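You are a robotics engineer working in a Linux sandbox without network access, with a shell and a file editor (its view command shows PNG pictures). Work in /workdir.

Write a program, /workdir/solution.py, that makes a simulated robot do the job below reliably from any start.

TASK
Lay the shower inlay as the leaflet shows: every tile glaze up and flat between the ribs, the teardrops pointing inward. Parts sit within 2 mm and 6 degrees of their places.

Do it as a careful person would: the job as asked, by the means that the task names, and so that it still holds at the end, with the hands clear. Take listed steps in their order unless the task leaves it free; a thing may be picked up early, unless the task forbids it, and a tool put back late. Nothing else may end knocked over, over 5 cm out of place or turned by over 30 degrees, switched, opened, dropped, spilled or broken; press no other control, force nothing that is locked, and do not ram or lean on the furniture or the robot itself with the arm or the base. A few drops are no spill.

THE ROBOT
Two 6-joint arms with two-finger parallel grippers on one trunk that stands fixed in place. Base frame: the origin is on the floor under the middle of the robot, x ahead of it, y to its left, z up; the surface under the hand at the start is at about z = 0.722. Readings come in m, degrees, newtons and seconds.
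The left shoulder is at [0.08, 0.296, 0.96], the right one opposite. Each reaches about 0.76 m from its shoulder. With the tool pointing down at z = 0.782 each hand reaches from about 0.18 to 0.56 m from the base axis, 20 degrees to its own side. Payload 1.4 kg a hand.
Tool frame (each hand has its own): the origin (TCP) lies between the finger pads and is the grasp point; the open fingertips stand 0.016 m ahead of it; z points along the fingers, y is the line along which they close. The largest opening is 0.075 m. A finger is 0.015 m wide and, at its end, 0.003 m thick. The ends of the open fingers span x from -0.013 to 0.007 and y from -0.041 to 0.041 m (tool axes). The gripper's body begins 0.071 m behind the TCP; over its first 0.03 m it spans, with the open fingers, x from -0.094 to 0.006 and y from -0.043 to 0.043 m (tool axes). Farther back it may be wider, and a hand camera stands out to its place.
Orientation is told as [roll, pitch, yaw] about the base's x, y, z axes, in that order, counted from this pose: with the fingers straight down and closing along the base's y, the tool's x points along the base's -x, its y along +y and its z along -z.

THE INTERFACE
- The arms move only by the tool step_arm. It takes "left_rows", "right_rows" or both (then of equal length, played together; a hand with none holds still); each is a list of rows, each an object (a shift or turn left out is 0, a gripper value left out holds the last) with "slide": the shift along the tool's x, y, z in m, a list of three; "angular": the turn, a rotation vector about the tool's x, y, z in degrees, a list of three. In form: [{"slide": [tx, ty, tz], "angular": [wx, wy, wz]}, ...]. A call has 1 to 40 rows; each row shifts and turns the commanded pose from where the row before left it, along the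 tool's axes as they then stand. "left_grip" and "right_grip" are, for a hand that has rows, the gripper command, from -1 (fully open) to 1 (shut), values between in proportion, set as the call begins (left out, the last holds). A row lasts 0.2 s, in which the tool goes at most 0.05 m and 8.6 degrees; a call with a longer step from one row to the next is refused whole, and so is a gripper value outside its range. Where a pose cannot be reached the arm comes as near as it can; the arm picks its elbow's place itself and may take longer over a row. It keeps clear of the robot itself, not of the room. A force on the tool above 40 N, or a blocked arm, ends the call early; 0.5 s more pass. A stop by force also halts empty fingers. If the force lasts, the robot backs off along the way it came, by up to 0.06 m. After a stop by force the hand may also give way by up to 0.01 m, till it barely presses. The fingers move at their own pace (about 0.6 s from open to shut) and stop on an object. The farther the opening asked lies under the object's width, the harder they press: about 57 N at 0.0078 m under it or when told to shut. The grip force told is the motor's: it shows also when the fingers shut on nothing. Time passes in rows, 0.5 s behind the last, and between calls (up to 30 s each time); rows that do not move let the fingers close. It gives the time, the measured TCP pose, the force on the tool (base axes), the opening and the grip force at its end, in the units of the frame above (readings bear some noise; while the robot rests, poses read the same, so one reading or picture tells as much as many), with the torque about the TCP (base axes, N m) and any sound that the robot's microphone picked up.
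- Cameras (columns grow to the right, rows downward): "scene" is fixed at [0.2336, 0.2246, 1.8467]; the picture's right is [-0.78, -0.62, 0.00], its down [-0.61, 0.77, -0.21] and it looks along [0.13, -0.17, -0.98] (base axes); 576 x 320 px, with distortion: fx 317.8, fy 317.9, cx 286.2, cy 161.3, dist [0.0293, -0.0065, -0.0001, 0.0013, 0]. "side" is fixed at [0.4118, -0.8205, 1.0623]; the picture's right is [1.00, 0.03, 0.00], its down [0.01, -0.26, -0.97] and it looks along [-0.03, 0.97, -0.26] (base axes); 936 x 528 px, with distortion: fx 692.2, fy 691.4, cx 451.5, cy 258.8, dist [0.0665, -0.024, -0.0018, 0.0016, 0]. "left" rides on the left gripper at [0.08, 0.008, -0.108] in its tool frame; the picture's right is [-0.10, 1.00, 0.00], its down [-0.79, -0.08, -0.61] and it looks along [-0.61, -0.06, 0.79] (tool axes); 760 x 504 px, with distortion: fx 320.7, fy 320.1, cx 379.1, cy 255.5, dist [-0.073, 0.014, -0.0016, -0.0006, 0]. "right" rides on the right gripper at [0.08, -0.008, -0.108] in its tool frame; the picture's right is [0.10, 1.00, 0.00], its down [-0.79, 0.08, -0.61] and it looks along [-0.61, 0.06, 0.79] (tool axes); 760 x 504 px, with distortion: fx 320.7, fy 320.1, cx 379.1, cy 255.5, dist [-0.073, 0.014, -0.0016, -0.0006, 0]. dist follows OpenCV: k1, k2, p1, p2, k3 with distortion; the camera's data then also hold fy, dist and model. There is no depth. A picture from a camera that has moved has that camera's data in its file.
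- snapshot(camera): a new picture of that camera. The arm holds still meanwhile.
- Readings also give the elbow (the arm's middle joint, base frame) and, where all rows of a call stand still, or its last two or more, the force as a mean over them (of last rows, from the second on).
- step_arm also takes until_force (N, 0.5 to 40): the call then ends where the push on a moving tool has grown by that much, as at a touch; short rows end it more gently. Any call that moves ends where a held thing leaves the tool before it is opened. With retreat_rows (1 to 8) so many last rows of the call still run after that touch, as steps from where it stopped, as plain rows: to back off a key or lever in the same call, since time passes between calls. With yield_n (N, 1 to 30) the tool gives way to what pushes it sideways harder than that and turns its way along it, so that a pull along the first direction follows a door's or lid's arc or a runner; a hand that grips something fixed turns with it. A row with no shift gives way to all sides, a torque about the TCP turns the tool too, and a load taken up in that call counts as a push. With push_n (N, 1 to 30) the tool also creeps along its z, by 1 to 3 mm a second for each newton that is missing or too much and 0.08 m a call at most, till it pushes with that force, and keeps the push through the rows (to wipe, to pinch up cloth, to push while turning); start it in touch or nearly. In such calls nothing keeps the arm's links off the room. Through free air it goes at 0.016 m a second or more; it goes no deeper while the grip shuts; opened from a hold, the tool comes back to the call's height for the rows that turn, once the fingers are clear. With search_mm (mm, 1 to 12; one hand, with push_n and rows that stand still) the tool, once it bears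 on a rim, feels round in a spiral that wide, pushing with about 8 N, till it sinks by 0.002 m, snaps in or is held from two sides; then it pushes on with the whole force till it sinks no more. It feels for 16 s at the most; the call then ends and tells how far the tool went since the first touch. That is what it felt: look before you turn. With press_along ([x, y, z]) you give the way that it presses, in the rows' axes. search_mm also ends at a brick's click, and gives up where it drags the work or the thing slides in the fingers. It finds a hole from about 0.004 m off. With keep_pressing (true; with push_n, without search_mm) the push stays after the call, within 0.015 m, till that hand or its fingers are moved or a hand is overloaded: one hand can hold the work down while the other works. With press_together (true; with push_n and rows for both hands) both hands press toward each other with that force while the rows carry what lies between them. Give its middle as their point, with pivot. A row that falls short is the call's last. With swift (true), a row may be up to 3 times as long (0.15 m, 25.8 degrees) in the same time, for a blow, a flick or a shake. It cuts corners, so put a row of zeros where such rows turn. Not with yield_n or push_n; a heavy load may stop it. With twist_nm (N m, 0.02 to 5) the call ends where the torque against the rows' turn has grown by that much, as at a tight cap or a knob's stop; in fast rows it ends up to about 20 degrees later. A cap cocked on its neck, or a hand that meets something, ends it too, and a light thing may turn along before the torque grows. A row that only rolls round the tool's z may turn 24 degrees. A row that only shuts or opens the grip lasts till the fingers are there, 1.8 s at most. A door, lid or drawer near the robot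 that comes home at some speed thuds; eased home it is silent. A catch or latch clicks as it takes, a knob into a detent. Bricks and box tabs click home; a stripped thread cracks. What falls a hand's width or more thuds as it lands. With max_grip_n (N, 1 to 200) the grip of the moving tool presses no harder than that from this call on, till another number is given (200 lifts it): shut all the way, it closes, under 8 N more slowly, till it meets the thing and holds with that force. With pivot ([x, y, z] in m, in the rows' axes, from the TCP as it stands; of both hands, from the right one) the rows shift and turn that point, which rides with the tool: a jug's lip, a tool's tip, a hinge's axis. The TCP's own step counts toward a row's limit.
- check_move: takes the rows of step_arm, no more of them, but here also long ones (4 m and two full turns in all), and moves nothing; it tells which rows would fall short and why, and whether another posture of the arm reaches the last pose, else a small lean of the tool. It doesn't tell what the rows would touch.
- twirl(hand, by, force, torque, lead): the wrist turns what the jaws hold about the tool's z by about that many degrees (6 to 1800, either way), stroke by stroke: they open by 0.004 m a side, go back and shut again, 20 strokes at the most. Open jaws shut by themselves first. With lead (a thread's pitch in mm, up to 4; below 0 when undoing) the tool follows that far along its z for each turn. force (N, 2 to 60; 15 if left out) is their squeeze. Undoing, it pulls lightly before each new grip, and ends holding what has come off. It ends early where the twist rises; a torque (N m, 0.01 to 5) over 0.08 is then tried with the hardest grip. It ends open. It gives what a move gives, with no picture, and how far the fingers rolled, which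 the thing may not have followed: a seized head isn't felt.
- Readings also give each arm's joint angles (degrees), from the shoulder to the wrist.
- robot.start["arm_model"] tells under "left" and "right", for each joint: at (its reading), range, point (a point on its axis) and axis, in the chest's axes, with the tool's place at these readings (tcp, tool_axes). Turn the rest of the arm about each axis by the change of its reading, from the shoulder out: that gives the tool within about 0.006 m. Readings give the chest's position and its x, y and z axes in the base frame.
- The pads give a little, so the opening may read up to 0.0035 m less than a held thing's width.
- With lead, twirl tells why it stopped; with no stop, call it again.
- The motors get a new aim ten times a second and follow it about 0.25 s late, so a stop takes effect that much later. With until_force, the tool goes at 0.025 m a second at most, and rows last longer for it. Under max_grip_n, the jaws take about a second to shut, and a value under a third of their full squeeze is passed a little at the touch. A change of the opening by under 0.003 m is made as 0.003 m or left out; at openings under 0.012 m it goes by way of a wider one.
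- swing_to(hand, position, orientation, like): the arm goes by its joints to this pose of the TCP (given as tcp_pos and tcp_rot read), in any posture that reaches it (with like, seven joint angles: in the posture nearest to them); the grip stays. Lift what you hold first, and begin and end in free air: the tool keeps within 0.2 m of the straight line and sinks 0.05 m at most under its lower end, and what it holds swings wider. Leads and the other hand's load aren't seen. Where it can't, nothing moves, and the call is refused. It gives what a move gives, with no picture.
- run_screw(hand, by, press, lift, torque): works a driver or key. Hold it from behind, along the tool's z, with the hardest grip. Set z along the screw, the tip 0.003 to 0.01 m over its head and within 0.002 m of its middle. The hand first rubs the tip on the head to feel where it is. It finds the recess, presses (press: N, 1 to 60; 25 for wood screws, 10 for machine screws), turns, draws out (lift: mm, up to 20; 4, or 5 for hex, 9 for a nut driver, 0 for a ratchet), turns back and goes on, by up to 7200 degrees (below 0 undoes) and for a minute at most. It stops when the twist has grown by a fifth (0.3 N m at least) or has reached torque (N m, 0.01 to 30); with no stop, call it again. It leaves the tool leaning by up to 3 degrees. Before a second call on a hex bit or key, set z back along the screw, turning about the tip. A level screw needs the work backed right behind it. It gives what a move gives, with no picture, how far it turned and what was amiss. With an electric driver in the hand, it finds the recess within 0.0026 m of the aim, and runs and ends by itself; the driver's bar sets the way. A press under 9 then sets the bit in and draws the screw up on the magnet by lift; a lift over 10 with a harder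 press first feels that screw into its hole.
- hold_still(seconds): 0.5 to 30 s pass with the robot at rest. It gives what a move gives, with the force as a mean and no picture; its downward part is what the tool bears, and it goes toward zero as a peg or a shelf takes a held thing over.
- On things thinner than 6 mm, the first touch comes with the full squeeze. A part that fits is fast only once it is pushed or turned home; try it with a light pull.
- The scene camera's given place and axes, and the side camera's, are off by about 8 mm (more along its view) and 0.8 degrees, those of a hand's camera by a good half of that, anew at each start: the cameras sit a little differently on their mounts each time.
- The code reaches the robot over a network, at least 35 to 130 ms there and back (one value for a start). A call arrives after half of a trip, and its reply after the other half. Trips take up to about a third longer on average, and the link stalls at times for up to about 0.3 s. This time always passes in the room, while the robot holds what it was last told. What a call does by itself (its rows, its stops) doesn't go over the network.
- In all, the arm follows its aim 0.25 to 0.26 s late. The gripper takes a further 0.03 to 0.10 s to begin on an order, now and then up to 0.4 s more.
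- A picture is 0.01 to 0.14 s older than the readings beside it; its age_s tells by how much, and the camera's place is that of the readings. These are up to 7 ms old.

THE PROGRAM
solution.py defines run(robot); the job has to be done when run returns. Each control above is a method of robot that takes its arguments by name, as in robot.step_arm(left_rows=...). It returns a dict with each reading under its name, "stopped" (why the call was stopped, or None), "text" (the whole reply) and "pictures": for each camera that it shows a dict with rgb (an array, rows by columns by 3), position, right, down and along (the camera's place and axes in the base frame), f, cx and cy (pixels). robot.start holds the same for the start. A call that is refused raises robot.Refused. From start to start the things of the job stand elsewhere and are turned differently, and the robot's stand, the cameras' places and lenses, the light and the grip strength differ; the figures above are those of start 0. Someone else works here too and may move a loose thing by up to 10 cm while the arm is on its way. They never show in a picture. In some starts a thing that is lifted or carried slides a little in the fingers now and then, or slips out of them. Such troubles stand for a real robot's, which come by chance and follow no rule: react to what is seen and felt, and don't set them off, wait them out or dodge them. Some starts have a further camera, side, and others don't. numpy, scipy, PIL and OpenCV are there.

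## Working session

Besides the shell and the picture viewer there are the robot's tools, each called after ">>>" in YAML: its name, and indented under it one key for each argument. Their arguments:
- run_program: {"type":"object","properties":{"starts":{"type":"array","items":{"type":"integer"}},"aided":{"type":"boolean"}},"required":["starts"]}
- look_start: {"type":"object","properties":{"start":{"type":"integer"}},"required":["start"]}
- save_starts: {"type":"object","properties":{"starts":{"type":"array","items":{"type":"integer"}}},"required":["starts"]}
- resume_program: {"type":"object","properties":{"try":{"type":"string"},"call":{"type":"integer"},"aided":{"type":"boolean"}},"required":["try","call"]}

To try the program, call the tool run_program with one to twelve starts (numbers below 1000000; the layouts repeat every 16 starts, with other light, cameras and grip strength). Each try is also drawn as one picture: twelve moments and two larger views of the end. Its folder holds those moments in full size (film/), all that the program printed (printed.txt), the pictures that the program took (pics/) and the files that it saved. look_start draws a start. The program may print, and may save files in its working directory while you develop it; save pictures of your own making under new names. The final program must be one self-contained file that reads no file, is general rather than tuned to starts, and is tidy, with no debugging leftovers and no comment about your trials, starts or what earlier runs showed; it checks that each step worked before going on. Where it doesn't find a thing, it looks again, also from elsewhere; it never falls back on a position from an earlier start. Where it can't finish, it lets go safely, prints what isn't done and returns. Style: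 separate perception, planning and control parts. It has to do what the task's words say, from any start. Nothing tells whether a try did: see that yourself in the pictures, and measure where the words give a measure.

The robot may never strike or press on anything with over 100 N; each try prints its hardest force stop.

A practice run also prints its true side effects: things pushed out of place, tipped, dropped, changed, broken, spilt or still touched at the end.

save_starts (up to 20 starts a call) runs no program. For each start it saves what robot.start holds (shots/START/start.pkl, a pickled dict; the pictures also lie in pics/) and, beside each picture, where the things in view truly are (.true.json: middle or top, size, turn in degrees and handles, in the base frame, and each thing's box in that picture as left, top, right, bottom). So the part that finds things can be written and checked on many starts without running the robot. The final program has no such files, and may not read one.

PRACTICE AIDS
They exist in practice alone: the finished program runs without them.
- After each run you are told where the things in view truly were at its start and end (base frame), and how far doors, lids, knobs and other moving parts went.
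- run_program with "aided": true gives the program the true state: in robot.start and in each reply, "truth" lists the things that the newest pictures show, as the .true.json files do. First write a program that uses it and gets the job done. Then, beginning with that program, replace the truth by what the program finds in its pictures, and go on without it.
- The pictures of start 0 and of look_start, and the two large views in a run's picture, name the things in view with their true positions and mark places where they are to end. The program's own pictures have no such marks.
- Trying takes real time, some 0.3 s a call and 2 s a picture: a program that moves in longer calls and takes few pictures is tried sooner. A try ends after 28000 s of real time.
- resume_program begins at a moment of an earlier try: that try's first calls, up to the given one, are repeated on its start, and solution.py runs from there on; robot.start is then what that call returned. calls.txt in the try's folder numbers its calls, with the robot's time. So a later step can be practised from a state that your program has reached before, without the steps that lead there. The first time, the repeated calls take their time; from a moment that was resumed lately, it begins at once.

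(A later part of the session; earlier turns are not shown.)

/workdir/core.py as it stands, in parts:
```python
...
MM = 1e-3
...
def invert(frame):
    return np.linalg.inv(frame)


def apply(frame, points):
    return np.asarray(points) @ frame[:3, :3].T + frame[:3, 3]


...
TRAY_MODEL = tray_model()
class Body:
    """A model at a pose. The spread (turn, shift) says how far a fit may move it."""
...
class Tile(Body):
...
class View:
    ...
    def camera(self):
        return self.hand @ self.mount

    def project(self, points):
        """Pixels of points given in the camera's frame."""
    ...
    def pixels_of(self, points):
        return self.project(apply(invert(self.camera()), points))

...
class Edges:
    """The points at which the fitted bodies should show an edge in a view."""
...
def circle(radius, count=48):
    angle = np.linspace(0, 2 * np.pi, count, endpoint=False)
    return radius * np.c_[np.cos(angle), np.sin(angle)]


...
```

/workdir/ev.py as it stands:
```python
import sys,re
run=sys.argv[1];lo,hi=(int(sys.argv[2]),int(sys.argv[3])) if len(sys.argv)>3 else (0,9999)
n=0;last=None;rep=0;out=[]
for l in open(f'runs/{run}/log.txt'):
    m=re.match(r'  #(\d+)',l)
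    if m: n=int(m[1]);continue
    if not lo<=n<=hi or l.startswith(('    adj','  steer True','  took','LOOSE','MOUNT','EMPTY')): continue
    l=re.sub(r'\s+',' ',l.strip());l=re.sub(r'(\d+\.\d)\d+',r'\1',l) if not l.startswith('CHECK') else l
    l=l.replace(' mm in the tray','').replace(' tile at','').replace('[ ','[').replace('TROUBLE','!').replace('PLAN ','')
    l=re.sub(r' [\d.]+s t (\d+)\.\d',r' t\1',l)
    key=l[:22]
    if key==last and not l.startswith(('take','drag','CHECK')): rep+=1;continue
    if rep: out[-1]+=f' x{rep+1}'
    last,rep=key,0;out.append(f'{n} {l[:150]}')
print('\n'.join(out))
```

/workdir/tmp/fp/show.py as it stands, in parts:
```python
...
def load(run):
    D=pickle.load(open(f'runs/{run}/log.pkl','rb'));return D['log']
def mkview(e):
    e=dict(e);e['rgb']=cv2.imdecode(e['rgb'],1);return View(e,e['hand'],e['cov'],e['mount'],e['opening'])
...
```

```bash
cd /workdir; for s in 30 31 39; do echo == $s; python ev.py 020_start$s 0 130 | cut -c1-170 | head -40; grep -E "^MOUNT|^TRAY" runs/020_start$s/log.txt; done
```

```text
== 30
11 TRAY 0.4 0.0 0.4 missing set() looks 12
11 take green left 5.2 [701.6 273.3 722. ] [58.7 -0. 0. ] grasp [0. 30. -15.] [-90.5 -0.5 7.5] 27.2 [508.0 522.7] t131
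12 ! the tile is not where it was
12 take green left 6.3 [690.2 198.6 722. ] [58.8 -0. 0. ] grasp [180. -15. 26.] [52.7 -0.5 8.5] 27.2 green (-94, 0) t157
27 CHECK green (-94, 0) 1 filled 26 2 seated +0.11/0.52 +0.86/2.12 [0.77 1. ] [-0.29 0.04]
27 take green left 9.3 [663.9 19.4 722. ] [85.5 -0. 0. ] grasp [180. 20. 26.] [76.7 -0.5 8.5] 27.2 green (94, 0) t210
46 steer False z 4.0 err [-3.9 -0.1 1.5] [-0.9 -0.2 -0.0]
46 ! the tile did not come to its place
60 steer False z 4.0 err [-4.2 -1.2 1.9] [-0.8 -0.1 0.1 ]
60 ! the tile did not come to its place
77 steer False z 4.0 err [-3.4 0.1 -0.5] [-0.5 -0.6 0.2]
77 ! the tile did not come to its place
84 take green left 5.0 [657.6 256.9 722. ] [0.7 -0. 0. ] grasp [-0. 20. 0.] [-61.7 0. 9.5] 27.2 green (94, 0) t436
98 CHECK green (94, 0) 0 filled 98 1 seated +0.26/1.02 [0.99] [-0.02]
99 take red left 0.4 [365.4 338.0 722. ] [28.8 -0. 0. ] grasp [-135. -10. 0.] [4. 4. 5.] 67.0 red (0, 28) t507
100 ! the tile is not where it was
100 take red left 0.6 [379.9 326.2 722. ] [21.1 -0. 0. ] grasp [-90. -15. 0.] [0. 6.2 5. ] 67.0 red (0, 28) t517
104 ! the tile did not come to its place x3
109 take red right 1.4 [610.5 -218.3 722. ] [4.8 -0. 0. ] grasp [-0. 20. 0.] [-1.3 0. 5. ] 67.0 red (0, -28) t150
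116 ! the tile did not come to its place x3
121 take red left 0.5 [417.5 313.9 722. ] [-0.0 -0. 0. ] grasp [-90. -10. 0.] [0. 5.6 5. ] 67.0 red (0, 28) t580
125 ! the tile did not come to its place x3
130 take red right 1.3 [598.4 -226.7 722. ] [-0.3 -0. 0. ] grasp [-0. 20. 0.] [-1.3 0. 5. ] 67.0 red (0, -28) t639
MOUNT 0.98
MOUNT 0.98
TRAY 0.4981 0.0427 0.48 missing set() looks 12
== 31
14 TRAY 0.5 0.0 -3.9 missing set() looks 15
14 take green right 5.5 [661.3 -58.0 722. ] [98.1 -0. 0. ] grasp [0. 5. -26.] [-64.3 -0.5 8.5] 27.2 green (-94, 0) t136
27 CHECK green (-94, 0) 1 filled 26 2 seated +0.08/0.38 +0.53/1.81 [1. 1.] [0.01 -0.06]
27 take green left 9.5 [705.0 308.8 722. ] [66.5 -0. 0. ] grasp [-0. 15. -21.] [-77.4 -0.9 7.1] 27.2 green (94, 0) t126
28 ! the tile is not where it was
29 drag green left 12.9 [751.9 257.6 722. ] [67.2 -0. 0. ] spot [1.0 -11.6 18.0] att [101.2 -0. -48. ] way [-77.9 45. ] None t212
33 drag green left 11.9 [751.8 259.1 722. ] [67.4 -0. 0. ] spot [-53.9 -11.9 17.7] att [97. -10. -40.] way [-70. 0.] None t236
37 take green left 8.0 [694.9 255.6 722. ] [50.2 -0. 0. ] grasp [-0. 20. -15.] [-76.7 -0.5 7.5] 27.2 green (94, 0) t259
55 steer False z 2.7 err [2.0 2.1 3.9] [-1.9 0.3 0.2]
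55 ! the tile did not come to its place
71 steer False z 4.5 err [1.6 -0.1 -0.1] [-1.1 -0.4 0.0]
71 ! the tile did not come to its place
91 CHECK green (94, 0) 0 filled 89 3 seated +0.13/1.16 +0.13/1.16 +0.13/1.16 [0.94] [0.24]
91 take red left 0.5 [421.0 317.1 722. ] [-6.1 -0. 0. ] grasp [-90. -15. 0.] [0. 6.2 5. ] 67.0 red (0, 28) t451
95 ! the tile did not come to its place x3
100 take red right 1.7 [621.4 -244.3 722. ] [7.3 -0. 0. ] grasp [-0. 25. 0.] [-0.8 0. 5. ] 67.0 red (0, -28) t202
104 ! the tile did not come to its place x3
109 take red left 0.6 [510.3 232.2 722. ] [-0.3 -0. 0. ] grasp [-90. -15. 0.] [0. 6.2 5. ] 67.0 red (0, 28) t523
113 ! the tile did not come to its place x3
118 take red right 1.4 [602.1 -220.7 722. ] [0.0 -0. 0. ] grasp [-0. 20. 0.] [-1.3 0. 5. ] 67.0 red (0, -28) t579
122 ! the tile did not come to its place x3
127 take red left 0.6 [508.9 231. 722. ] [-0.4 -0. 0. ] grasp [-90. -15. 0.] [0. 6.2 5. ] 67.0 red (0, 28) t646
MOUNT 0.98
MOUNT 0.99
TRAY 0.5009 0.0496 -3.96 missing set() looks 15
== 39
22 TRAY 0.4 0.0 1.6 missing set() looks 23
22 take green left 4.3 [672.9 343.1 722. ] [-53.4 -0. 0. ] grasp [-0. 15. 15.] [-77.4 0.5 7.5] 27.2 green (-94, 0) t234
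42 steer False z 1.2 err [2.2 -0.2 1.8] [0.3 0.3 -0.4]
42 ! the tile did not come to its place
61 steer False z 1.2 err [2.1 0.8 2.1] [0.0 0.1 0.6]
61 ! the tile did not come to its place
78 steer False z 1.2 err [0.9 0.4 2.7] [0.6 -0.0 0.6]
78 ! the tile did not come to its place
82 take green left 5.1 [658.7 21.4 722. ] [-54.4 -0. 0. ] grasp [-0. 20. 15.] [-76.7 0.5 7.5] 27.2 green (94, 0) t450
85 ! the tile is not where it was
85 take green left 1.8 [572.5 324.0 722. ] [0.6 -0. 0. ] grasp [-0. -0. 0.] [-80.6 0. 9.5] 27.2 green (94, 0) t478
98 steer False z 1.2 err [0.0 0.8 3. ] [-0.0 -0.7 0.2]
98 ! the tile did not come to its place
112 steer False z 1.2 err [0.1 0.5 2.8] [-0.0 -0.5 0.3]
112 ! the tile did not come to its place
123 steer False z 1.2 err [0.1 0.8 2.5] [-0.1 0.0 0.1]
123 ! the tile did not come to its place
126 take green left 1.2 [573.0 324.4 722. ] [0.1 -0. 0. ] grasp [-0. -0. 0.] [-65.6 0. 9.5] 27.2 green (-94, 0) t632
MOUNT 1.0
MOUNT 1.0
TRAY 0.4424 0.0807 1.64 missing set() looks 23
```

```bash
cd /workdir && python show.py 020_start30 9,26,98,102,103,104 f && cp tmp/v.png tmp/v1.png && python show.py 020_start39 2,3,30,38,42,97 f && python - <<'E'
import cv2,numpy as np
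cv2.imwrite('/workdir/tmp/v.png',np.vstack([cv2.imread('/workdir/tmp/v1.png'),cv2.imread('/workdir/tmp/v.png')]))
E
awk '/#0 /,/#12 /' runs/020_start30/log.txt | grep '#' | cut -c1-150;  awk '/#97 /,/#105 /' runs/020_start30/log.txt | cut -c1-170
```

```text
  #0 l sure11 s1 d[-0.11 -0.1  -0.33 -0.63  0.48  0.29] z85.0 e48 loose 3 missing {'yellow', 'black', 'red', 'green', 'white', 'blue'}
  #1 l sure11 s2 d[-0.06 -0.36 -0.35 -1.08  0.85  0.94] z87.6 e36 loose 7 missing {'yellow', 'black', 'red', 'white', 'blue'}
  #2 r sure11 s2 d[ 0.14 -0.1   0.27 -0.91  2.12  0.45] z75.6 e21 loose 8 missing {'yellow', 'black', 'red', 'white', 'blue'}
  #3 r sure11 s4 d[-0.21 -0.18  0.13 -0.28  2.36  2.08] z81.8 e27 loose 10 missing {'yellow', 'black', 'red', 'white', 'blue'}
  #4 l sure11 s10 d[-0.75 -0.46  0.36  1.68  0.57  2.66] z162.9 e58 loose 15 missing {'blue', 'white', 'black'}
  #5 r sure11 s6 d[ 0.45 -0.34 -0.41  2.   -0.8   1.38] z154.0 e37 loose 18 missing {'blue', 'white'}
  #6 l sure11 s1 d[-0.09  0.33  0.05  1.56  0.63  0.34] z153.8 e37 loose 18 missing {'blue', 'white'}
  #7 r sure10 s1 d[-0.15  0.21 -0.08 -0.87  1.21 -0.08] z143.2 e34 loose 18 missing {'blue', 'white'}
  #8 r sure11 s1 d[ 0.21  0.11 -0.19  1.32  0.46  0.2 ] z149.8 e52 loose 19 missing {'blue'}
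  #9 r sure11 s5 d[ 0.21 -0.01  0.25 -1.48  2.87  0.07] z128.4 e32 loose 19 missing {'blue'}
  #10 l sure10 s0 d[ 0.08  0.06  0.    0.23 -0.5   0.28] z152.6 e34 loose 19 missing {'blue'}
  #11 r sure11 s2 d[ 0.45  0.16 -0.1  -0.01  0.7   0.26] z147.0 e32 loose 20 missing 
  #12 l sure11 s3 d[ 0.   -0.27  0.12  0.08  0.31  1.23] z55.2 e23 loose 21 missing 
  #97 l sure11 s167 WAITED d[-0.12 -0.17 -1.24  0.19 -5.23  0.22] z24.0 e35 load 0.91/65 g[ 55.99  -0.09 -30.31][ -0.04 -20.22   0.02] w13.1
  steer True z 2.2 err [1.09 0.43 0.29] [-0.19  0.15  0.2 ]
  #98 l sure11 s307 WAITED d[ -0.14  -0.16  -2.75  -0.77 -10.94  -0.73] z58.5 e36
CHECK green tile at (94, 0) mm in the tray 0 filled 98 1 seated  +0.26/1.02 [0.99] [-0.02]
  #99 l sure10 s5 d[-0.27  0.06  0.15  0.59  1.76 -0.53] z123.8 e33 loose 19 missing 
PLAN take red left 0.41 [365.48 338.01 722.  ] [28.82 -0.    0.  ] grasp [-135.  -10.    0.] [4. 4. 5.] 67.0 red tile at (0, 28) mm in the tray 0.1s t 507.3
  #100 l sure11 s81 WAITED d[-0.83 -0.94 -1.35  2.7  -2.61  2.28] z51.9 e117 loose 19 missing 
TROUBLE the tile is not where it was
PLAN take red left 0.65 [379.98 326.26 722.  ] [21.13 -0.    0.  ] grasp [-90. -15.   0.] [0.  6.2 5. ] 67.0 red tile at (0, 28) mm in the tray 0.1s t 517.4
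  #101 l sure10 s2 WAITED d[-0.06  0.09  0.11  0.35  0.65 -0.21] z50.1 e94 loose 20 missing 
  #102 l sure10 s1 d[-0.08  0.11  0.1  -0.37  1.11  0.5 ] z15.8 e95
    adjust [ -0.17  -0.2    0.13   0.39  -0.41 -10.77] lag [ 0.54 -0.2   0.34] F [-0.9 -0.7  0.2]
  #103 l sure10 s1 d[-0.02  0.11  0.05 -0.47  1.32  0.6 ] z6.0 e95
  took 53.4 22.8 grip [ 7.43  0.   -3.08] [ 90.    0.  -14.9]
  #104 l sure00 s0 WAITED d[ 0.    0.07 -0.05  0.74  0.37  0.18] z42.1 e53 load 0.97/88 g[ 7.84  0.14 -2.55][ 90.06  -0.22 -17.3 ] w53.4
TROUBLE the tile did not come to its place
  #105 l sure00 s0 WAITED d[-0.02  0.17 -0.03  0.74  0.49 -0.01] z41.7 e54 load 0.94/88 g[ 7.84  0.14 -2.55][ 90.06  -0.22 -17.3 ] w53.4
```

View /workdir/tmp/v.png

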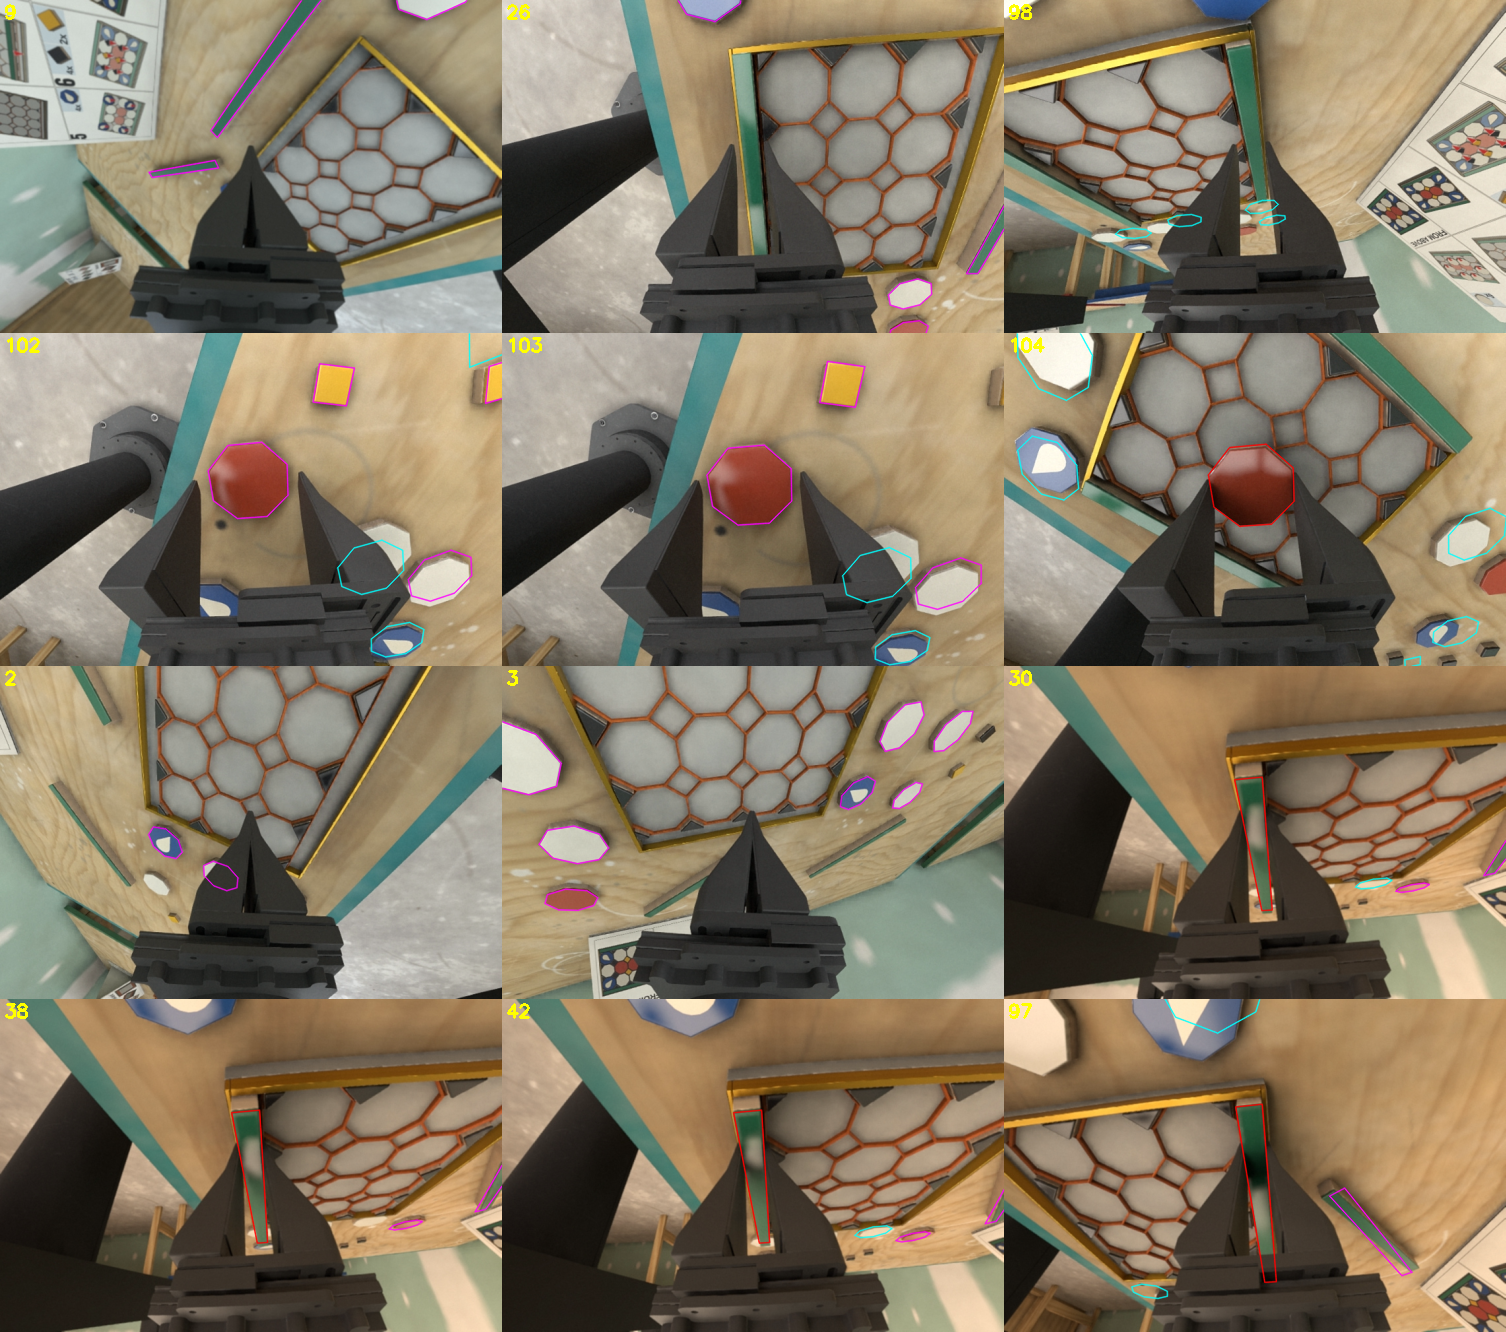

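```bash
cd /workdir && awk '/#28 /,/#48 /' runs/020_start30/log.txt | cut -c1-175; ls runs/020_start30/film
```

```text
  #28 l sure11 s15 d[ 0.1  -0.34 -0.07 -0.2  -1.25 -1.12] z53.4 e17 loose 19 missing 
  #29 l sure11 s5 d[-0.04  0.01 -0.12 -0.36 -0.16 -1.08] z22.3 e18
    adjust [  0.03  -0.06  -0.16  -0.2   -2.39 -13.81] lag [0.53 0.64 0.59] F [ 0.8 -0.5  0.3]
  #30 l sure11 s3 d[-0.09  0.11  0.13  0.55  2.7  -1.06] z7.9 e17
    adjust [ 0.06 -0.01 -0.11 -0.68 -1.34  0.42] lag [1.03 0.85 1.08] F [ 0.2 -0.2  0.6]
  #31 l sure11 s2 d[ 0.02  0.11  0.02  0.73  1.77 -0.74] z8.7 e17
  took 13.1 37.9 grip [ 66.35   0.   -38.44] [179.82  20.    -0.49]
  #32 l sure11 s5 d[ 0.03  0.05 -0.21 -0.74 -0.91 -0.85] z52.2 e27 load 0.93/82 g[ 72.87  -0.34 -37.96][179.97  19.47  -0.73] w13.1
    adjust [ -0.    -0.    -0.02   3.76   3.21 -11.77] lag [-2.52  4.04 -0.38] F [-2.7  0.  -1. ]
  #33 l sure11 s3 d[-0.06  0.13 -0.14 -0.21  0.25 -0.41] z40.1 e26 load 0.99/70 g[ 72.87  -0.34 -37.96][179.97  19.47  -0.73] w13.1
  steer True z 14.0 err [0.51 0.31 0.42] [0.06 0.57 0.24]
    adjust [ 0.   -0.   -0.08  0.5  -0.37 -9.81] lag [-1.62  3.01  1.24] F [-2.8  0.9 -0.4]
  #34 l sure11 s1 d[-0.05  0.13 -0.03  0.42  1.39 -0.46] z31.8 e25 load 0.96/70 g[ 72.87  -0.34 -37.96][179.97  19.47  -0.73] w13.1
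    adjust [ 0.    0.   -0.07 -0.63 -0.07 -1.93] lag [-1.34  2.46  2.08] F [ 1.  -0.7  2. ]
  #35 l sure11 s1 d[-0.04  0.15 -0.07  0.64  1.11 -0.13] z30.9 e26 load 0.76/69 g[ 72.87  -0.34 -37.96][179.97  19.47  -0.73] w13.1
  steer True z 4.0 err [-0.39 -1.11  0.97] [0.02 0.5  0.07]
    adjust [ 0.01  0.01 -0.01 -0.06  9.   -0.08] lag [-0.82 -3.4   2.  ] F [ 1.9 -2.9  2.3]
  #36 l sure11 s6 d[-0.2   0.06 -0.26 -0.21 -1.62  0.27] z31.5 e29 load 1.00/70 g[ 73.44  -0.11 -38.04][-179.83   19.61   -0.73] w13.1
    adjust [ 1.19  0.11  0.2  -0.32  4.75 -0.62] lag [-0.28 -6.95  2.92] F [ 0.4 -2.7  1.9]
  #37 l sure11 s6 d[-0.25  0.13 -0.04  0.15  0.3  -0.22] z31.5 e29 load 1.00/67 g[ 73.44  -0.11 -38.04][-179.83   19.61   -0.73] w13.1
    adjust [ 1.34  0.14  0.24 -0.34  3.97 -0.69] lag [  0.35 -10.23   3.  ] F [-1.6 -4.7  2.1]
  #38 l sure11 s8 d[-0.22  0.11 -0.13 -0.06 -0.51  0.26] z31.3 e29 load 0.98/67 g[ 73.44  -0.11 -38.04][-179.83   19.61   -0.73] w13.1
    adjust [ 1.12  0.07  0.25 -0.34  4.02 -0.58] lag [  0.79 -13.8    3.45] F [-3.1 -3.6  0.4]
  #39 l sure11 s9 d[-0.28  0.1  -0.1   0.03 -0.65  0.11] z31.1 e27 load 1.00/67 g[ 73.44  -0.11 -38.04][-179.83   19.61   -0.73] w13.1
    adjust [-0.    0.    0.27 -0.31  4.26 -0.  ] lag [  1.13 -17.42   3.77] F [ 2.5 -7.1  1.8]
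  #40 l sure11 s7 d[-0.09  0.04 -0.12  0.22 -0.   -0.23] z31.2 e29 load 0.98/68 g[ 73.44  -0.11 -38.04][-179.83   19.61   -0.73] w13.1
    adjust [ 0.67  0.14  0.28 -0.31  4.1  -0.35] lag [  0.93 -11.86   3.27] F [ 0.9 -4.3  4.2]
  #41 l sure11 s241 WAITED d[ -0.22  -0.19  -2.27  -1.04 -10.31   0.55] z31.1 e29 load 0.99/68 g[ 73.44  -0.11 -38.04][-179.83   19.61   -0.73] w13.1
    adjust [ 0.   -0.    1.72  0.81  3.59  0.  ] lag [  0.49 -14.44   3.17] F [-2.9 -4.2 -0.1]
  #42 l sure11 s94 WAITED d[-0.13 -0.08 -1.11  1.12 -1.81  0.01] z30.9 e29 load 1.00/67 g[ 73.44  -0.11 -38.04][-179.83   19.61   -0.73] w13.1
    adjust [-0.   -0.    1.11  0.3   3.94  0.  ] lag [  0.75 -14.8    3.08] F [-5.4 -2.6  0.5]
  #43 l sure11 s193 WAITED d[-0.15 -0.31 -1.77  0.28 -6.9   0.62] z31.1 e31 load 0.97/68 g[ 73.44  -0.11 -38.04][-179.83   19.61   -0.73] w13.1
    adjust [-0.   -0.    0.31 -0.23  3.75  0.  ] lag [  1.12 -15.42   4.09] F [ 3.6 -4.5  0.4]
  #44 l sure11 s193 WAITED d[-0.11  0.02 -1.46 -0.54 -6.81 -0.22] z31.2 e31 load 0.86/68 g[ 73.44  -0.11 -38.04][-179.83   19.61   -0.73] w13.1
    adjust [ 0.    0.    0.6  -0.11  3.76  0.  ] lag [  1.02 -13.38   3.68] F [ 2.  -5.5  1.9]
  #45 l sure11 s185 WAITED d[-0.32 -0.55 -1.28 -0.04 -7.53  2.18] z33.2 e33 load 0.75/51 g[ 73.44  -0.11 -38.04][-179.83   19.61   -0.73] w13.1
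    adjust [-0.   -0.    0.05 -0.76 -0.01 -3.45] lag [  1.41 -13.16   6.13] F [ 3.1 -4.8  4.9]
  #46 l sure11 s269 WAITED d[-0.05 -0.09 -1.87 -0.37 -7.91 -0.24] z31.0 e33 load 0.97/68 g[ 73.86   0.15 -38.15][-179.62   19.74   -0.74] w13.1
  steer False z 4.0 err [-3.92 -0.18  1.55] [-0.91 -0.27 -0.09]
TROUBLE the tile did not come to its place
  #47 l sure11 s238 WAITED d[ 0.25 -0.17 -2.18  0.53 -6.55 -0.86] z46.8 e32 load 0.98/63 g[ 73.86   0.15 -38.15][-179.62   19.74   -0.74] w13.1
    adjust [-0.98 -0.04  0.6  -0.4  -4.31 -7.  ] lag [-1.18  3.98 -0.29] F [-3.1  1.1 -1.3]
  #48 l sure11 s195 WAITED d[ 0.07 -0.25 -1.97 -0.27 -5.78 -0.44] z41.0 e32 load 0.94/67 g[ 73.86   0.15 -38.15][-179.62   19.74   -0.74] w13.1
00_0s.png
01_59s.png
02_145s.png
03_246s.png
04_379s.png
05_585s.png
06_906s.png
07_1118s.png
08_1377s.png
09_1697s.png
10_2200s.png
11_2636s.png
```

View /workdir/runs/020_start30/film.png

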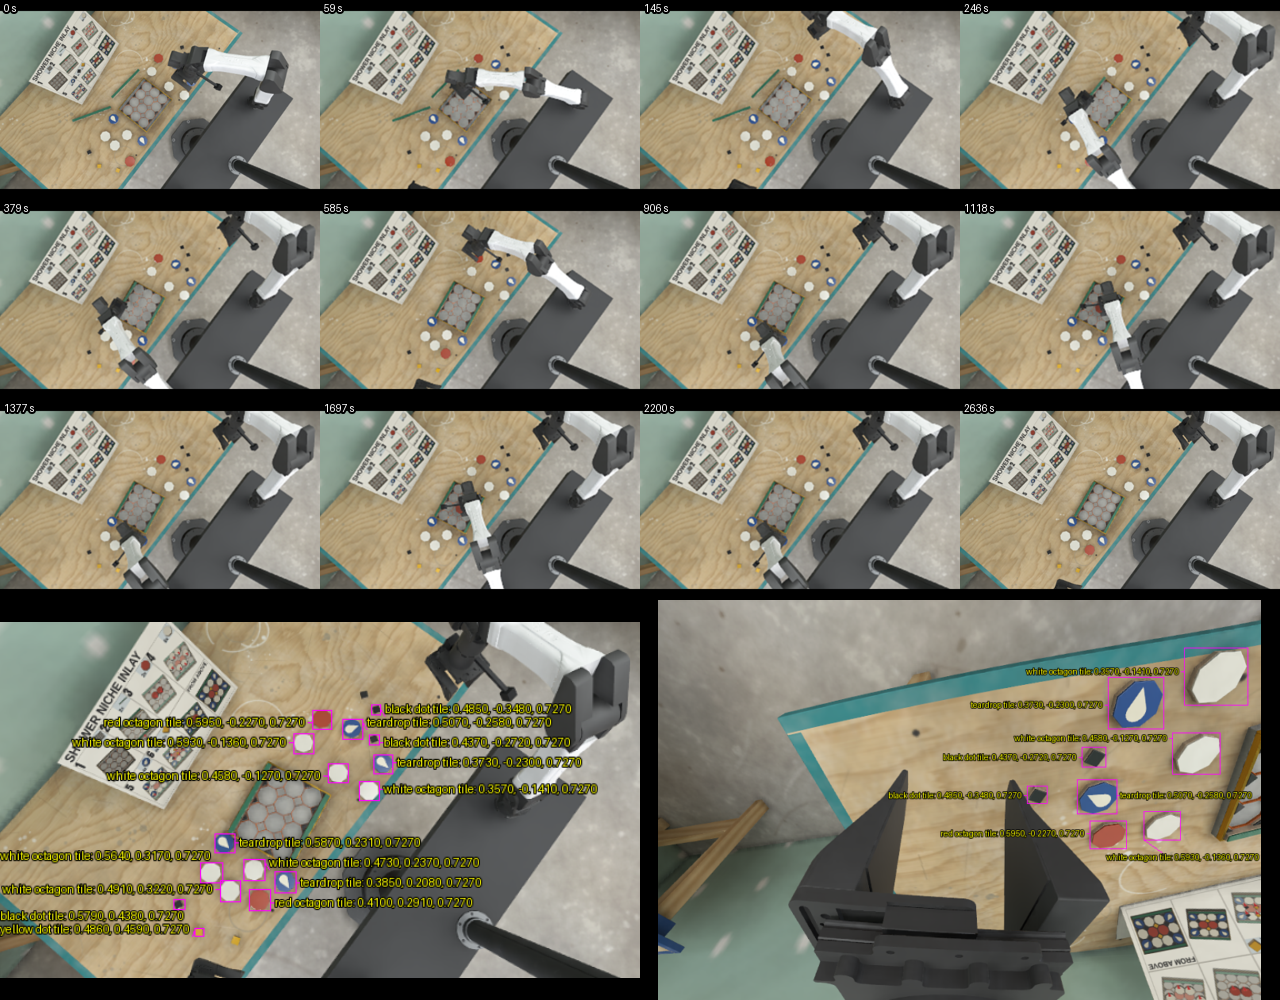

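```bash
cd /workdir && for s in 32 33 34 35 36 37 38 40 41; do echo == $s; python ev.py 020_start$s | grep -vE "CHECK .* filled|^[0-9]+ take (red|white|blue|black|yellow)|TRAY" | cut -c1-150 | head -42; done
```

```text
== 32
12 take green left 1.6 [592.8 404.1 722. ] [-102.3 -0. 0. ] grasp [-0. -15. 0.] [-52.7 0. 9.5] 27.2 green (-94, 0) t136
23 take green left 2.6 [578.5 20.8 722. ] [-70.2 -0. 0. ] grasp [-0. 10. 8.] [-78.2 0.1 8.5] 27.2 green (94, 0) t185
138 CHECK blue (57, -86) 11 NOT FILLED 136 3 perched -1.00/1.62 -1.13/2.28 -1.53/3.49 [0.95 0.99 0.95] [-1.96 -1.68 -1.87] [-1.56 1.56 4.82] [-0. -7.2
138 drag blue left 0.5 [457.0 57.1 739.2] [135.9 -7.2 7.2] spot [-7.6 7.6 10. ] att [-32.3 10. 0. ] way [-0.2 4.0] blue (57, -86) t534
201 steer False z 9.0 err [-1.9 0.2 -0.6] [0.0 -0.3 0.0]
201 ! the tile did not come to its place
221 INSPECT []
221 END cpu 57 looks 222
== 33
10 take green left 4.9 [683.3 245.8 722. ] [91.0 -0. 0. ] grasp [180. -0. 26.] [50.6 -0.5 8.5] 27.2 green (-94, 0) t110
22 drag green right 12.1 [731.7 -28.7 722. ] [64.2 -0. 0. ] spot [-98.9 -2.0 17.3] att [-88.9 -0. 30. ] way [-45. -77.9] None t107
29 take green right 11.7 [729.8 -31.9 722. ] [64.0 -0. 0. ] grasp [-0. 40. -15.] [-89.4 -0.5 7.5] 27.2 [540.8 -397.0] t209
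37 take green right 6.6 [547.7 -389.8 722. ] [45.0 -0. 0. ] grasp [-0. 20. 0.] [-76.7 0. 9.5] 27.2 green (94, 0) t250
48 steer False z 2.7 err [0.1 -2. 5.0] [-0.2 0.5 -0.3]
48 ! the tile did not come to its place
165 steer False z 6.5 err [1.0 1.4 -0.4] [-0.1 0.2 -0.0]
165 ! the tile did not come to its place
218 steer False z 7.2 err [0.9 0.2 0.1] [0.1 0.0 -0.2]
218 ! the tile did not come to its place
264 INSPECT []
264 END cpu 97 looks 265
== 34
11 take green left 1.1 [582.6 201.4 722. ] [67.4 -0. 0. ] grasp [180. -5. 8.] [51.3 -0.1 8.5] 27.2 green (94, 0) t121
21 take green right 3.4 [621.6 -189.2 722. ] [85.7 -0. 0. ] grasp [-0. -0. -21.] [-50.6 -0.9 7.1] 27.2 green (-94, 0) t134
209 INSPECT [16]
211 END cpu 55 looks 212
== 35
13 take green left 0.6 [527.2 308.9 722. ] [-72.4 -0. 0. ] grasp [-0. -5. 0.] [-51.3 0. 9.5] 27.2 green (-94, 0) t125
22 take green right 2.5 [611.0 -179.1 722. ] [-96.3 -0. 0. ] grasp [180. 5. -15.] [64.3 0.5 7.5] 27.2 green (94, 0) t134
209 INSPECT []
209 END cpu 55 looks 210
== 36
8 take green left 2.5 [661.7 242.1 722. ] [100.9 -0. 0. ] grasp [0. -10. -15.] [-52. -0.5 7.5] 27.2 green (94, 0) t96
19 take green right 3.6 [624.7 2.3 722. ] [47.5 -0. 0. ] grasp [-0. 25. 0.] [-91.1 0. 9.5] 27.2 [505.5 -306.7] t80
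25 take green right 0.9 [508.1 -303.4 722. ] [44.9 -0. 0. ] grasp [-0. -0. 0.] [-50.6 0. 9.5] 27.2 green (-94, 0) t181
197 INSPECT []
197 END cpu 65 looks 198
== 37
7 take green left 3.3 [687.5 221.0 722. ] [-60.2 -0. 0. ] grasp [0. 10. 15.] [-63.2 0.5 7.5] 27.2 green (-94, 0) t99
17 steer False z 3.0 err [2.2 -0.0 4.3] [0.4 -0.1 0.1 ]
17 ! the tile did not come to its place
26 drag green right 7.7 [743.5 -311.3 722. ] [-99.5 -0. 0. ] spot [0.2 12.1 17.7] att [-106.0 -10. 40. ] way [-90. 0.] None t95
30 take green right 5.0 [690.5 -261.3 722. ] [57.2 -0. 0. ] grasp [-0. 15. -15.] [-77.4 -0.5 7.5] 27.2 green (94, 0) t193
212 INSPECT []
212 END cpu 64 looks 213
== 38
8 take green left 6.0 [699.8 294.0 722. ] [-1.1 -0. 0. ] grasp [-0. 20. 0.] [-91.7 0. 9.5] 27.2 green (94, 0) t108
20 drag green right 6.4 [719.5 -147.5 722. ] [-97.9 -0. 0. ] spot [-0.7 12.0 17.7] att [-77.2 -0. 40. ] way [-77.9 -45. ] None t88
24 take green right 2.7 [649.4 -190.4 722.1] [72.4 -0.2 -1.0] grasp [-0. 10. -8.] [-78.2 -0.1 8.5] 27.2 green (-94, 0) t191
26 ! the tile is not where it was
26 take green right 3.5 [654.1 -183.3 722. ] [72.5 -0. 0. ] grasp [-0. -0. -15.] [-80.6 -0.5 7.5] 27.2 green (-94, 0) t208
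26 !! play right stopped in row 4 (right hand): the force on the tool passed its limit at 40 N (the readings are from after the stop); the commanded p
26 ! the right hand did not get there
26 take green right 3.9 [654.1 -183.3 722. ] [72.5 -0. 0. ] grasp [-0. 5. -15.] [-64.3 -0.5 7.5] 23.2 green (-94, 0) t210
26 !! play right stopped in row 4 (right hand): the force on the tool passed its limit at 40 N (the readings are from after the stop); the commanded p
26 ! the right hand did not get there
26 take green right 3.5 [654.1 -183.3 722. ] [72.5 -0. 0. ] grasp [-0. 5. -15.] [-79.3 -0.5 7.5] 27.2 green (-94, 0) t212
40 steer False z 13.0 err [-7.0 5.4 0.1] [0.0 -0.8 -0.0]
40 ! the tile did not come to its place
50 steer False z 4.0 err [-1.7 0.6 10.0] [-0.1 -4.2 -0.4]
50 ! the tile did not come to its place
60 steer False z 1.2 err [-2.9 -0.9 6.8] [-0.2 -0.2 -0.0]
60 ! the tile did not come to its place
63 take green right 2.0 [626.6 -293.3 722. ] [0.0 -0. 0. ] grasp [-0. 5. 0.] [-64.3 0. 9.5] 27.2 green (-94, 0) t310
77 steer False z 13.0 err [-8.7 -4.5 3.7] [0.0 0.7 -0.1]
77 ! the tile did not come to its place
89 steer False z 1.7 err [-3.3 -0.6 4.0] [-0.3 -0.5 -0.4]
89 ! the tile did not come to its place
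97 steer False z 2.2 err [-1.5 -0.8 3.2 ] [-0.0 -0.1 -0.1]
97 ! the tile did not come to its place
101 take green right 1.8 [511.0 -292.7 722. ] [-45.8 -0. 0. ] grasp [-0. 5. 0.] [-64.3 0. 9.5] 27.2 green (-94, 0) t408
118 steer False z 1.7 err [-1.5 -0.2 2.6] [-0.4 0.6 -0.1 ]
118 ! the tile did not come to its place
127 steer False z 2.2 err [-2.0 -0.9 3.5] [-0.2 -0.0 -0.4]
127 ! the tile did not come to its place
138 steer False z 2.2 err [-2.4 -0.6 4.3] [-0.1 -0.7 0.0]
138 ! the tile did not come to its place
142 take green right 1.8 [508.7 -287.9 722. ] [-45.2 -0. 0. ] grasp [-0. 5. 0.] [-64.3 0. 9.5] 27.2 green (-94, 0) t503
160 steer False z 1.7 err [-0.8 -0.6 3.4] [-0.4 0.4 0.0]
160 ! the tile did not come to its place
167 steer False z 1.7 err [-3.2 -0.6 5.7] [-0.2 -0.9 0.1]
167 ! the tile did not come to its place
210 steer False z 6.0 err [-1.3 -0.1 -0.5] [0.1 0.0 -0.0]
210 ! the tile did not come to its place
274 ! the fingers did not come to the tile
279 steer False z 14.0 err [-1.6 -4.3 10.4] [0.2 0.6 -1.0]
279 ! the tile did not come to its place
281 steer False z 14.0 err [1.5 -1.9 9.3] [0.3 0.9 -0.3]
== 40
10 take green right 5.3 [688.9 -101.6 722. ] [-102.3 -0. 0. ] grasp [180. 35. -15.] [89.9 0.5 7.5] 27.2 [577.4 -380.8] t136
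16 take green right 0.9 [573.5 -382.9 722. ] [44.9 -0. 0. ] grasp [-0. -0. 0.] [-50.6 0. 9.5] 27.2 green (-94, 0) t173
27 drag green left 6.5 [725.3 150.2 722. ] [86.8 -0. 0. ] spot [0.2 -12.4 17.3] att [92.4 -10. -30. ] way [-77.9 45. ] None t132
33 drag green left 7.3 [725.1 150.4 722. ] [86.6 -0. 0. ] spot [-0.3 -12.1 17.7] att [-102.5 -0. 40. ] way [-77.9 45. ] None t252
38 take green left 3.6 [644.2 205.2 721.9] [78.7 0.5 -0.0] grasp [180. 5. 15.] [64.3 -0.5 7.5] 27.2 green (94, 0) t285
70 steer False z 6.0 err [-0.8 -0.1 -0.7] [-0.1 -0.2 0.5]
70 ! the tile did not come to its place
262 steer False z 7.2 err [-1.0 0.2 -0.4] [0.1 -0.5 0.0]
262 ! the tile did not come to its place
270 INSPECT [14]
272 END cpu 85 looks 273
== 41
12 take green right 0.5 [516.7 -232.3 722. ] [89.0 -0. 0. ] grasp [-0. -5. 0.] [-51.3 0. 9.5] 27.2 green (-94, 0) t130
22 take green left 1.0 [540.5 305.4 722. ] [72.2 -0. 0. ] grasp [180. -5. 0.] [51.3 -0. 9.5] 27.2 green (94, 0) t136
101 ! the tile is not where it was
204 INSPECT [14]
205 END cpu 56 looks 206
```

```bash
cd /workdir && awk '/#25 /,/#43 /' runs/020_start39/log.txt | cut -c1-165;  awk '/#88 /,/#99 /' runs/020_start39/log.txt | cut -c1-165
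```

```text
  #25 l sure11 s0 d[ 0.02 -0.01  0.04 -0.7   0.76 -0.18] z7.7 e26
  took 13.5 42.2 grip [ 71.88   0.   -28.02] [ -0.02 -15.14   0.09]
  #26 l sure11 s3 d[ 0.34  0.2   0.09 -1.45  1.01 -1.21] z45.8 e110 load 0.94/70 g[ 74.86  -0.59 -27.7 ][ -0.24 -15.45   0.13] w13.5
    adjust [ -1.14  -0.04   0.01   1.98  -0.68 -10.76] lag [-1.15  2.39  1.53] F [-0.1  0.1  0.1]
  #27 l sure11 s7 d[ 0.01  0.06 -0.31 -0.87 -0.64 -0.16] z35.8 e111 load 0.90/51 g[ 74.86  -0.59 -27.7 ][ -0.24 -15.45   0.13] w13.5
    adjust [-0.   -0.    0.21  1.1   0.96  0.  ] lag [-1.68  2.93  0.93] F [-2.2 -0.4 -1.2]
  #28 l sure11 s2 d[ 0.    0.01 -0.02 -0.09  0.57 -0.12] z35.1 e111 load 0.89/61 g[ 74.86  -0.59 -27.7 ][ -0.24 -15.45   0.13] w13.5
  steer True z 13.0 err [-0.11 -1.06  0.72] [-0.14 -0.18 -0.29]
    adjust [ -0.     0.     0.11   0.53  -0.09 -10.18] lag [-2.08  2.62  1.31] F [ 0.1 -0.3  0.6]
  #29 l sure11 s0 d[-0.    0.03 -0.    0.2   0.85 -0.01] z25.3 e111 load 0.76/58 g[ 74.86  -0.59 -27.7 ][ -0.24 -15.45   0.13] w13.5
  steer True z 3.0 err [-0.05  0.07  0.98] [-0.14 -0.17 -0.22]
    adjust [ 0.02 -0.06  0.02  0.13  9.12 -0.07] lag [-1.15 -3.59  1.42] F [ 0.1 -3.  -0.9]
  #30 l sure11 s12 d[-0.18  0.18 -0.28 -0.87 -1.4  -0.06] z25.2 e112 load 0.76/58 g[ 74.86  -0.59 -27.7 ][ -0.24 -15.45   0.13] w13.5
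    adjust [ 2.12 -0.34  0.22 -0.22  3.24 -1.19] lag [-0.48 -5.81  1.68] F [ 0.4 -1.6 -0.2]
  #31 l sure11 s16 d[-0.27  0.05 -0.1  -0.55 -1.33  0.15] z24.5 e112 load 0.77/62 g[ 74.86  -0.59 -27.7 ][ -0.24 -15.45   0.13] w13.5
    adjust [ 1.23  0.06  0.07 -0.59  3.25 -0.69] lag [ 0.68 -7.67  1.95] F [-0.9 -2.3 -1.6]
  #32 l sure11 s29 d[-0.25  0.13  0.11 -0.74 -1.68  0.26] z24.6 e112 load 0.78/65 g[ 74.86  -0.59 -27.7 ][ -0.24 -15.45   0.13] w13.5
    adjust [ 0.    0.   -0.03 -0.77  3.15 -0.  ] lag [  1.65 -10.06   2.36] F [ 0.7 -4.4 -0.2]
  #33 l sure11 s19 d[-0.09  0.04  0.   -0.44 -0.85 -0.08] z24.8 e112 load 0.91/64 g[ 74.61  -0.65 -27.53][ -0.44 -15.59   0.1 ] w13.5
    adjust [-0.    0.    0.09 -0.89  2.9  -0.  ] lag [  2.04 -10.16   2.76] F [ 1.2 -4.9 -1.3]
  #34 l sure11 s98 WAITED d[-0.05  0.08  0.54 -0.12 -2.49  0.15] z25.3 e113 load 0.95/66 g[ 74.61  -0.65 -27.53][ -0.44 -15.59   0.1 ] w13.5
    adjust [ 0.5   0.46  0.04 -0.42  2.6  -0.3 ] lag [  2.8  -10.29   2.75] F [-1.7 -3.9  0.3]
  #35 l sure11 s125 WAITED d[-0.09  0.07  0.54 -0.25 -2.74  0.51] z25.4 e112 load 0.84/67 g[ 74.61  -0.65 -27.53][ -0.44 -15.59   0.1 ] w13.5
    adjust [-0.   -0.   -0.15 -0.58  2.65  0.  ] lag [ 3.71 -8.82  2.05] F [ 0.2 -3.9 -0.1]
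  #36 l sure11 s287 WAITED d[-0.07  0.34  0.76 -1.4  -5.2   0.48] z25.1 e113 load 0.97/69 g[ 74.14  -0.6  -27.3 ][ -0.6  -15.84   0.07] w13.5
    adjust [ 0.   -0.   -0.4  -0.27 -0.01 -0.  ] lag [ 3.78 -8.91  2.25] F [ 1.6 -3.9 -2.3]
  #37 l sure11 s101 WAITED d[-0.    0.1   0.42 -0.76 -0.87 -0.28] z24.8 e113 load 0.94/70 g[ 74.14  -0.6  -27.3 ][ -0.6  -15.84   0.07] w13.5
    adjust [-0.   -0.   -0.55 -0.32  2.14 -0.  ] lag [ 3.68 -9.53  2.24] F [-0.1 -2.8 -2.2]
  #38 l sure11 s149 WAITED d[-0.18  0.22  0.87 -0.65 -2.23  0.22] z24.8 e113 load 0.94/68 g[ 74.14  -0.6  -27.3 ][ -0.6  -15.84   0.07] w13.5
  steer True z 3.0 err [ 2.21 -0.1   1.35] [ 0.31 -0.18  0.5 ]
    adjust [ 3.13  0.41 -0.23 -0.06  1.63 -4.95] lag [  3.69 -10.68   3.76] F [ 0.3 -2.   3.3]
  #39 l sure11 s212 WAITED d[-0.4   0.1   0.66 -0.86 -5.6   1.25] z22.1 e111 load 0.97/71 g[ 74.14  -0.6  -27.3 ][ -0.6  -15.84   0.07] w13.5
    adjust [-0.   -0.   -0.15  0.03  0.   -1.97] lag [  3.76 -10.55   5.34] F [-0.9 -2.6  9.7]
  #40 l sure11 s71 WAITED d[-0.1   0.02  0.25 -0.53 -0.58  0.42] z21.9 e111 load 0.97/71 g[ 74.14  -0.6  -27.3 ][ -0.6  -15.84   0.07] w13.5
    adjust [ 0.    0.   -0.19  0.03  0.   -1.35] lag [  3.55 -10.52   6.39] F [-1.5 -2.5 12.4]
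  #41 l sure11 s69 WAITED d[-0.09 -0.06  0.18  0.46 -0.63  0.58] z21.8 e111 load 0.97/71 g[ 74.14  -0.6  -27.3 ][ -0.6  -15.84   0.07] w13.5
    adjust [ 0.    0.   -0.19  0.05  0.   -1.31] lag [  3.52 -10.5    7.3 ] F [-2.2 -2.5 17.4]
  #42 l sure11 s54 WAITED d[-0.05 -0.02  0.24  0.19 -0.41  0.48] z21.7 e111 load 0.98/71 g[ 74.14  -0.6  -27.3 ][ -0.6  -15.84   0.07] w13.5
  steer False z 1.2 err [ 2.25 -0.29  1.83] [ 0.3   0.39 -0.43]
TROUBLE the tile did not come to its place
  #43 l sure11 s110 WAITED d[ 0.2   0.25  1.03 -0.83 -1.82 -0.89] z43.9 e111 load 0.89/38 g[ 74.14  -0.6  -27.3 ][ -0.6  -15.84   0.07] w13.5
  #88 l sure10 s2 d[ 0.    0.04  0.04 -0.32  0.72 -0.06] z8.8 e48
  took 13.5 44.0 grip [81.71  0.   -7.04] [-0.    0.24 -0.  ]
  #89 l sure11 s942 WAITED d[ 0.53  0.81  4.36 -2.76 -5.97 -1.36] z43.8 e33 load 0.92/49 g[82.43 -0.16 -6.56][-0.   -0.83  0.06] w13.5
    adjust [ -1.66  -0.68  -4.25   2.98   5.84 -10.45] lag [-2.33  0.9  -1.17] F [ 2.6 -1.6 -1.7]
  #90 l sure11 s390 WAITED d[ 0.18  0.55  2.48 -3.47 -2.92 -1.39] z31.1 e39 load 0.94/56 g[82.21  0.12 -6.49][ 0.03 -1.05  0.02] w13.5
    adjust [-0.46 -0.42  0.16  2.94  2.19  0.25] lag [-1.72  1.11 -0.43] F [-1.5  0.1 -1. ]
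  #91 l sure11 s83 WAITED d[ 0.04  0.14  0.76 -1.27 -0.09  0.27] z32.4 e39 load 0.91/57 g[82.21  0.12 -6.49][ 0.03 -1.05  0.02] w13.5
  steer True z 13.0 err [-0.57  0.17  0.2 ] [-0.01 -0.37  0.07]
    adjust [ 0.   -0.    0.    0.18 -0.4  -9.65] lag [-1.6   1.81  0.32] F [-2.7  0.7 -1.3]
  #92 l sure11 s94 WAITED d[ 0.08  0.17  0.63 -0.97  0.39 -0.41] z23.7 e39 load 0.99/41 g[82.21  0.12 -6.49][ 0.03 -1.05  0.02] w13.5
  steer True z 3.0 err [-1.35  0.31  1.5 ] [-0.03 -0.38  0.11]
    adjust [ 0.04 -0.02 -0.01  0.2   9.18 -0.05] lag [-1.38 -2.66 -0.87] F [ 3.  -2.6 -0.7]
  #93 l sure11 s173 WAITED d[-0.22  0.39  1.38 -2.42 -2.06 -0.74] z22.2 e41 load 0.97/44 g[82.21  0.12 -6.49][ 0.03 -1.05  0.02] w13.5
  steer True z 3.0 err [ 0.73 -0.12 -0.77] [-0.31  1.36  0.08]
    adjust [ 4.62  0.15  0.22  0.21 -0.5  -2.41] lag [-1.19 -2.69  0.78] F [-3.1  0.6 -0.8]
  #94 l sure11 s216 WAITED d[-0.16  0.37  1.62 -2.14 -2.81  0.31] z22.2 e38 load 0.88/45 g[82.21  0.12 -6.49][ 0.03 -1.05  0.02] w13.5
    adjust [ 0.51 -0.06  0.18 -0.44 -0.06 -3.31] lag [-0.59 -2.44  2.81] F [-2.5 -0.4  1.6]
  #95 l sure11 s83 WAITED d[ 0.01  0.18  0.72 -1.02 -0.47  0.58] z21.4 e37 load 0.91/58 g[82.21  0.12 -6.49][ 0.03 -1.05  0.02] w13.5
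    adjust [-0.   -0.    0.04 -0.54 -0.02 -2.5 ] lag [-0.07 -2.29  4.92] F [-1.6 -0.3  4.3]
  #96 l sure11 s39 d[-0.01  0.06  0.21 -0.51 -0.12  0.69] z21.4 e37 load 0.90/56 g[82.21  0.12 -6.49][ 0.03 -1.05  0.02] w13.5
    adjust [-0.   -0.    0.04 -0.52 -0.01 -2.46] lag [ 0.34 -1.89  6.73] F [ 0.4 -3.1  9. ]
  #97 l sure11 s104 WAITED d[-0.1   0.14  0.59 -1.31 -1.62  0.75] z21.2 e37 load 0.90/58 g[82.21  0.12 -6.49][ 0.03 -1.05  0.02] w13.5
    adjust [-0.    0.    0.05 -0.55 -0.02 -2.66] lag [ 0.93 -1.99  8.71] F [ 2.2 -3.3 11.1]
  #98 l sure11 s69 WAITED d[-0.    0.04  0.44 -0.85 -0.52  0.54] z21.2 e38 load 0.92/58 g[82.21  0.12 -6.49][ 0.03 -1.05  0.02] w13.5
  steer False z 1.2 err [0.05 0.84 3.  ] [-0.06 -0.74  0.22]
TROUBLE the tile did not come to its place
  #99 l sure11 s194 WAITED d[ 0.13  0.16  1.6  -1.4  -1.2  -1.29] z42.1 e37 load 0.73/58 g[82.21  0.12 -6.49][ 0.03 -1.05  0.02] w13.5
```

```bash
cd /workdir && cat > c4.py <<'E'
# zoom on the near end of a held strip with model edges
from show import *
ims=[]
for a in sys.argv[1:]:
    run,ns=a.split(':');L=load(run if '_' in run else '020_start'+run)
    for n in map(int,ns.split(',')):
        e=L[n];v=mkview(e);T=e['load'][1];end=np.sign((invert(T)@v.camera())[0,3])
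        tip=apply(T,(end*.1125,0,.012));c=v.pixels_of(tip);h=45;k=190/h
        M=np.array([[1/k,0,c[0]-h],[0,1/k,c[1]-h]])
        im=cv2.warpAffine(v.rgb,M,(380,380),flags=cv2.INTER_CUBIC|cv2.WARP_INVERSE_MAP)
        bodies=[Tile('green',T),Body(TRAY_MODEL,e['tray'])];E=Edges(v,bodies,[])
        for q,o in zip((v.project(E.points)-c+h)*k,E.owner): cv2.circle(im,tuple(np.round(q).astype(int)),1,(255,0,0) if o==0 else (0,255,255),-1)
        r=apply(invert(e['tray'])@T,(end*.1125,0,0))/MM
        cv2.putText(im,f'{run}:{n} {r.round(1)}',(4,14),0,.45,(255,255,0),1);ims.append(im)
c=4
while len(ims)%c: ims.append(ims[0]*0)
cv2.imwrite('tmp/v.png',np.vstack([np.hstack(ims[i:i+c]) for i in range(0,len(ims),c)])[...,::-1])
E
python c4.py 39:26,29,30,32 30:32,35,36,39
```

```text
(no output)
```

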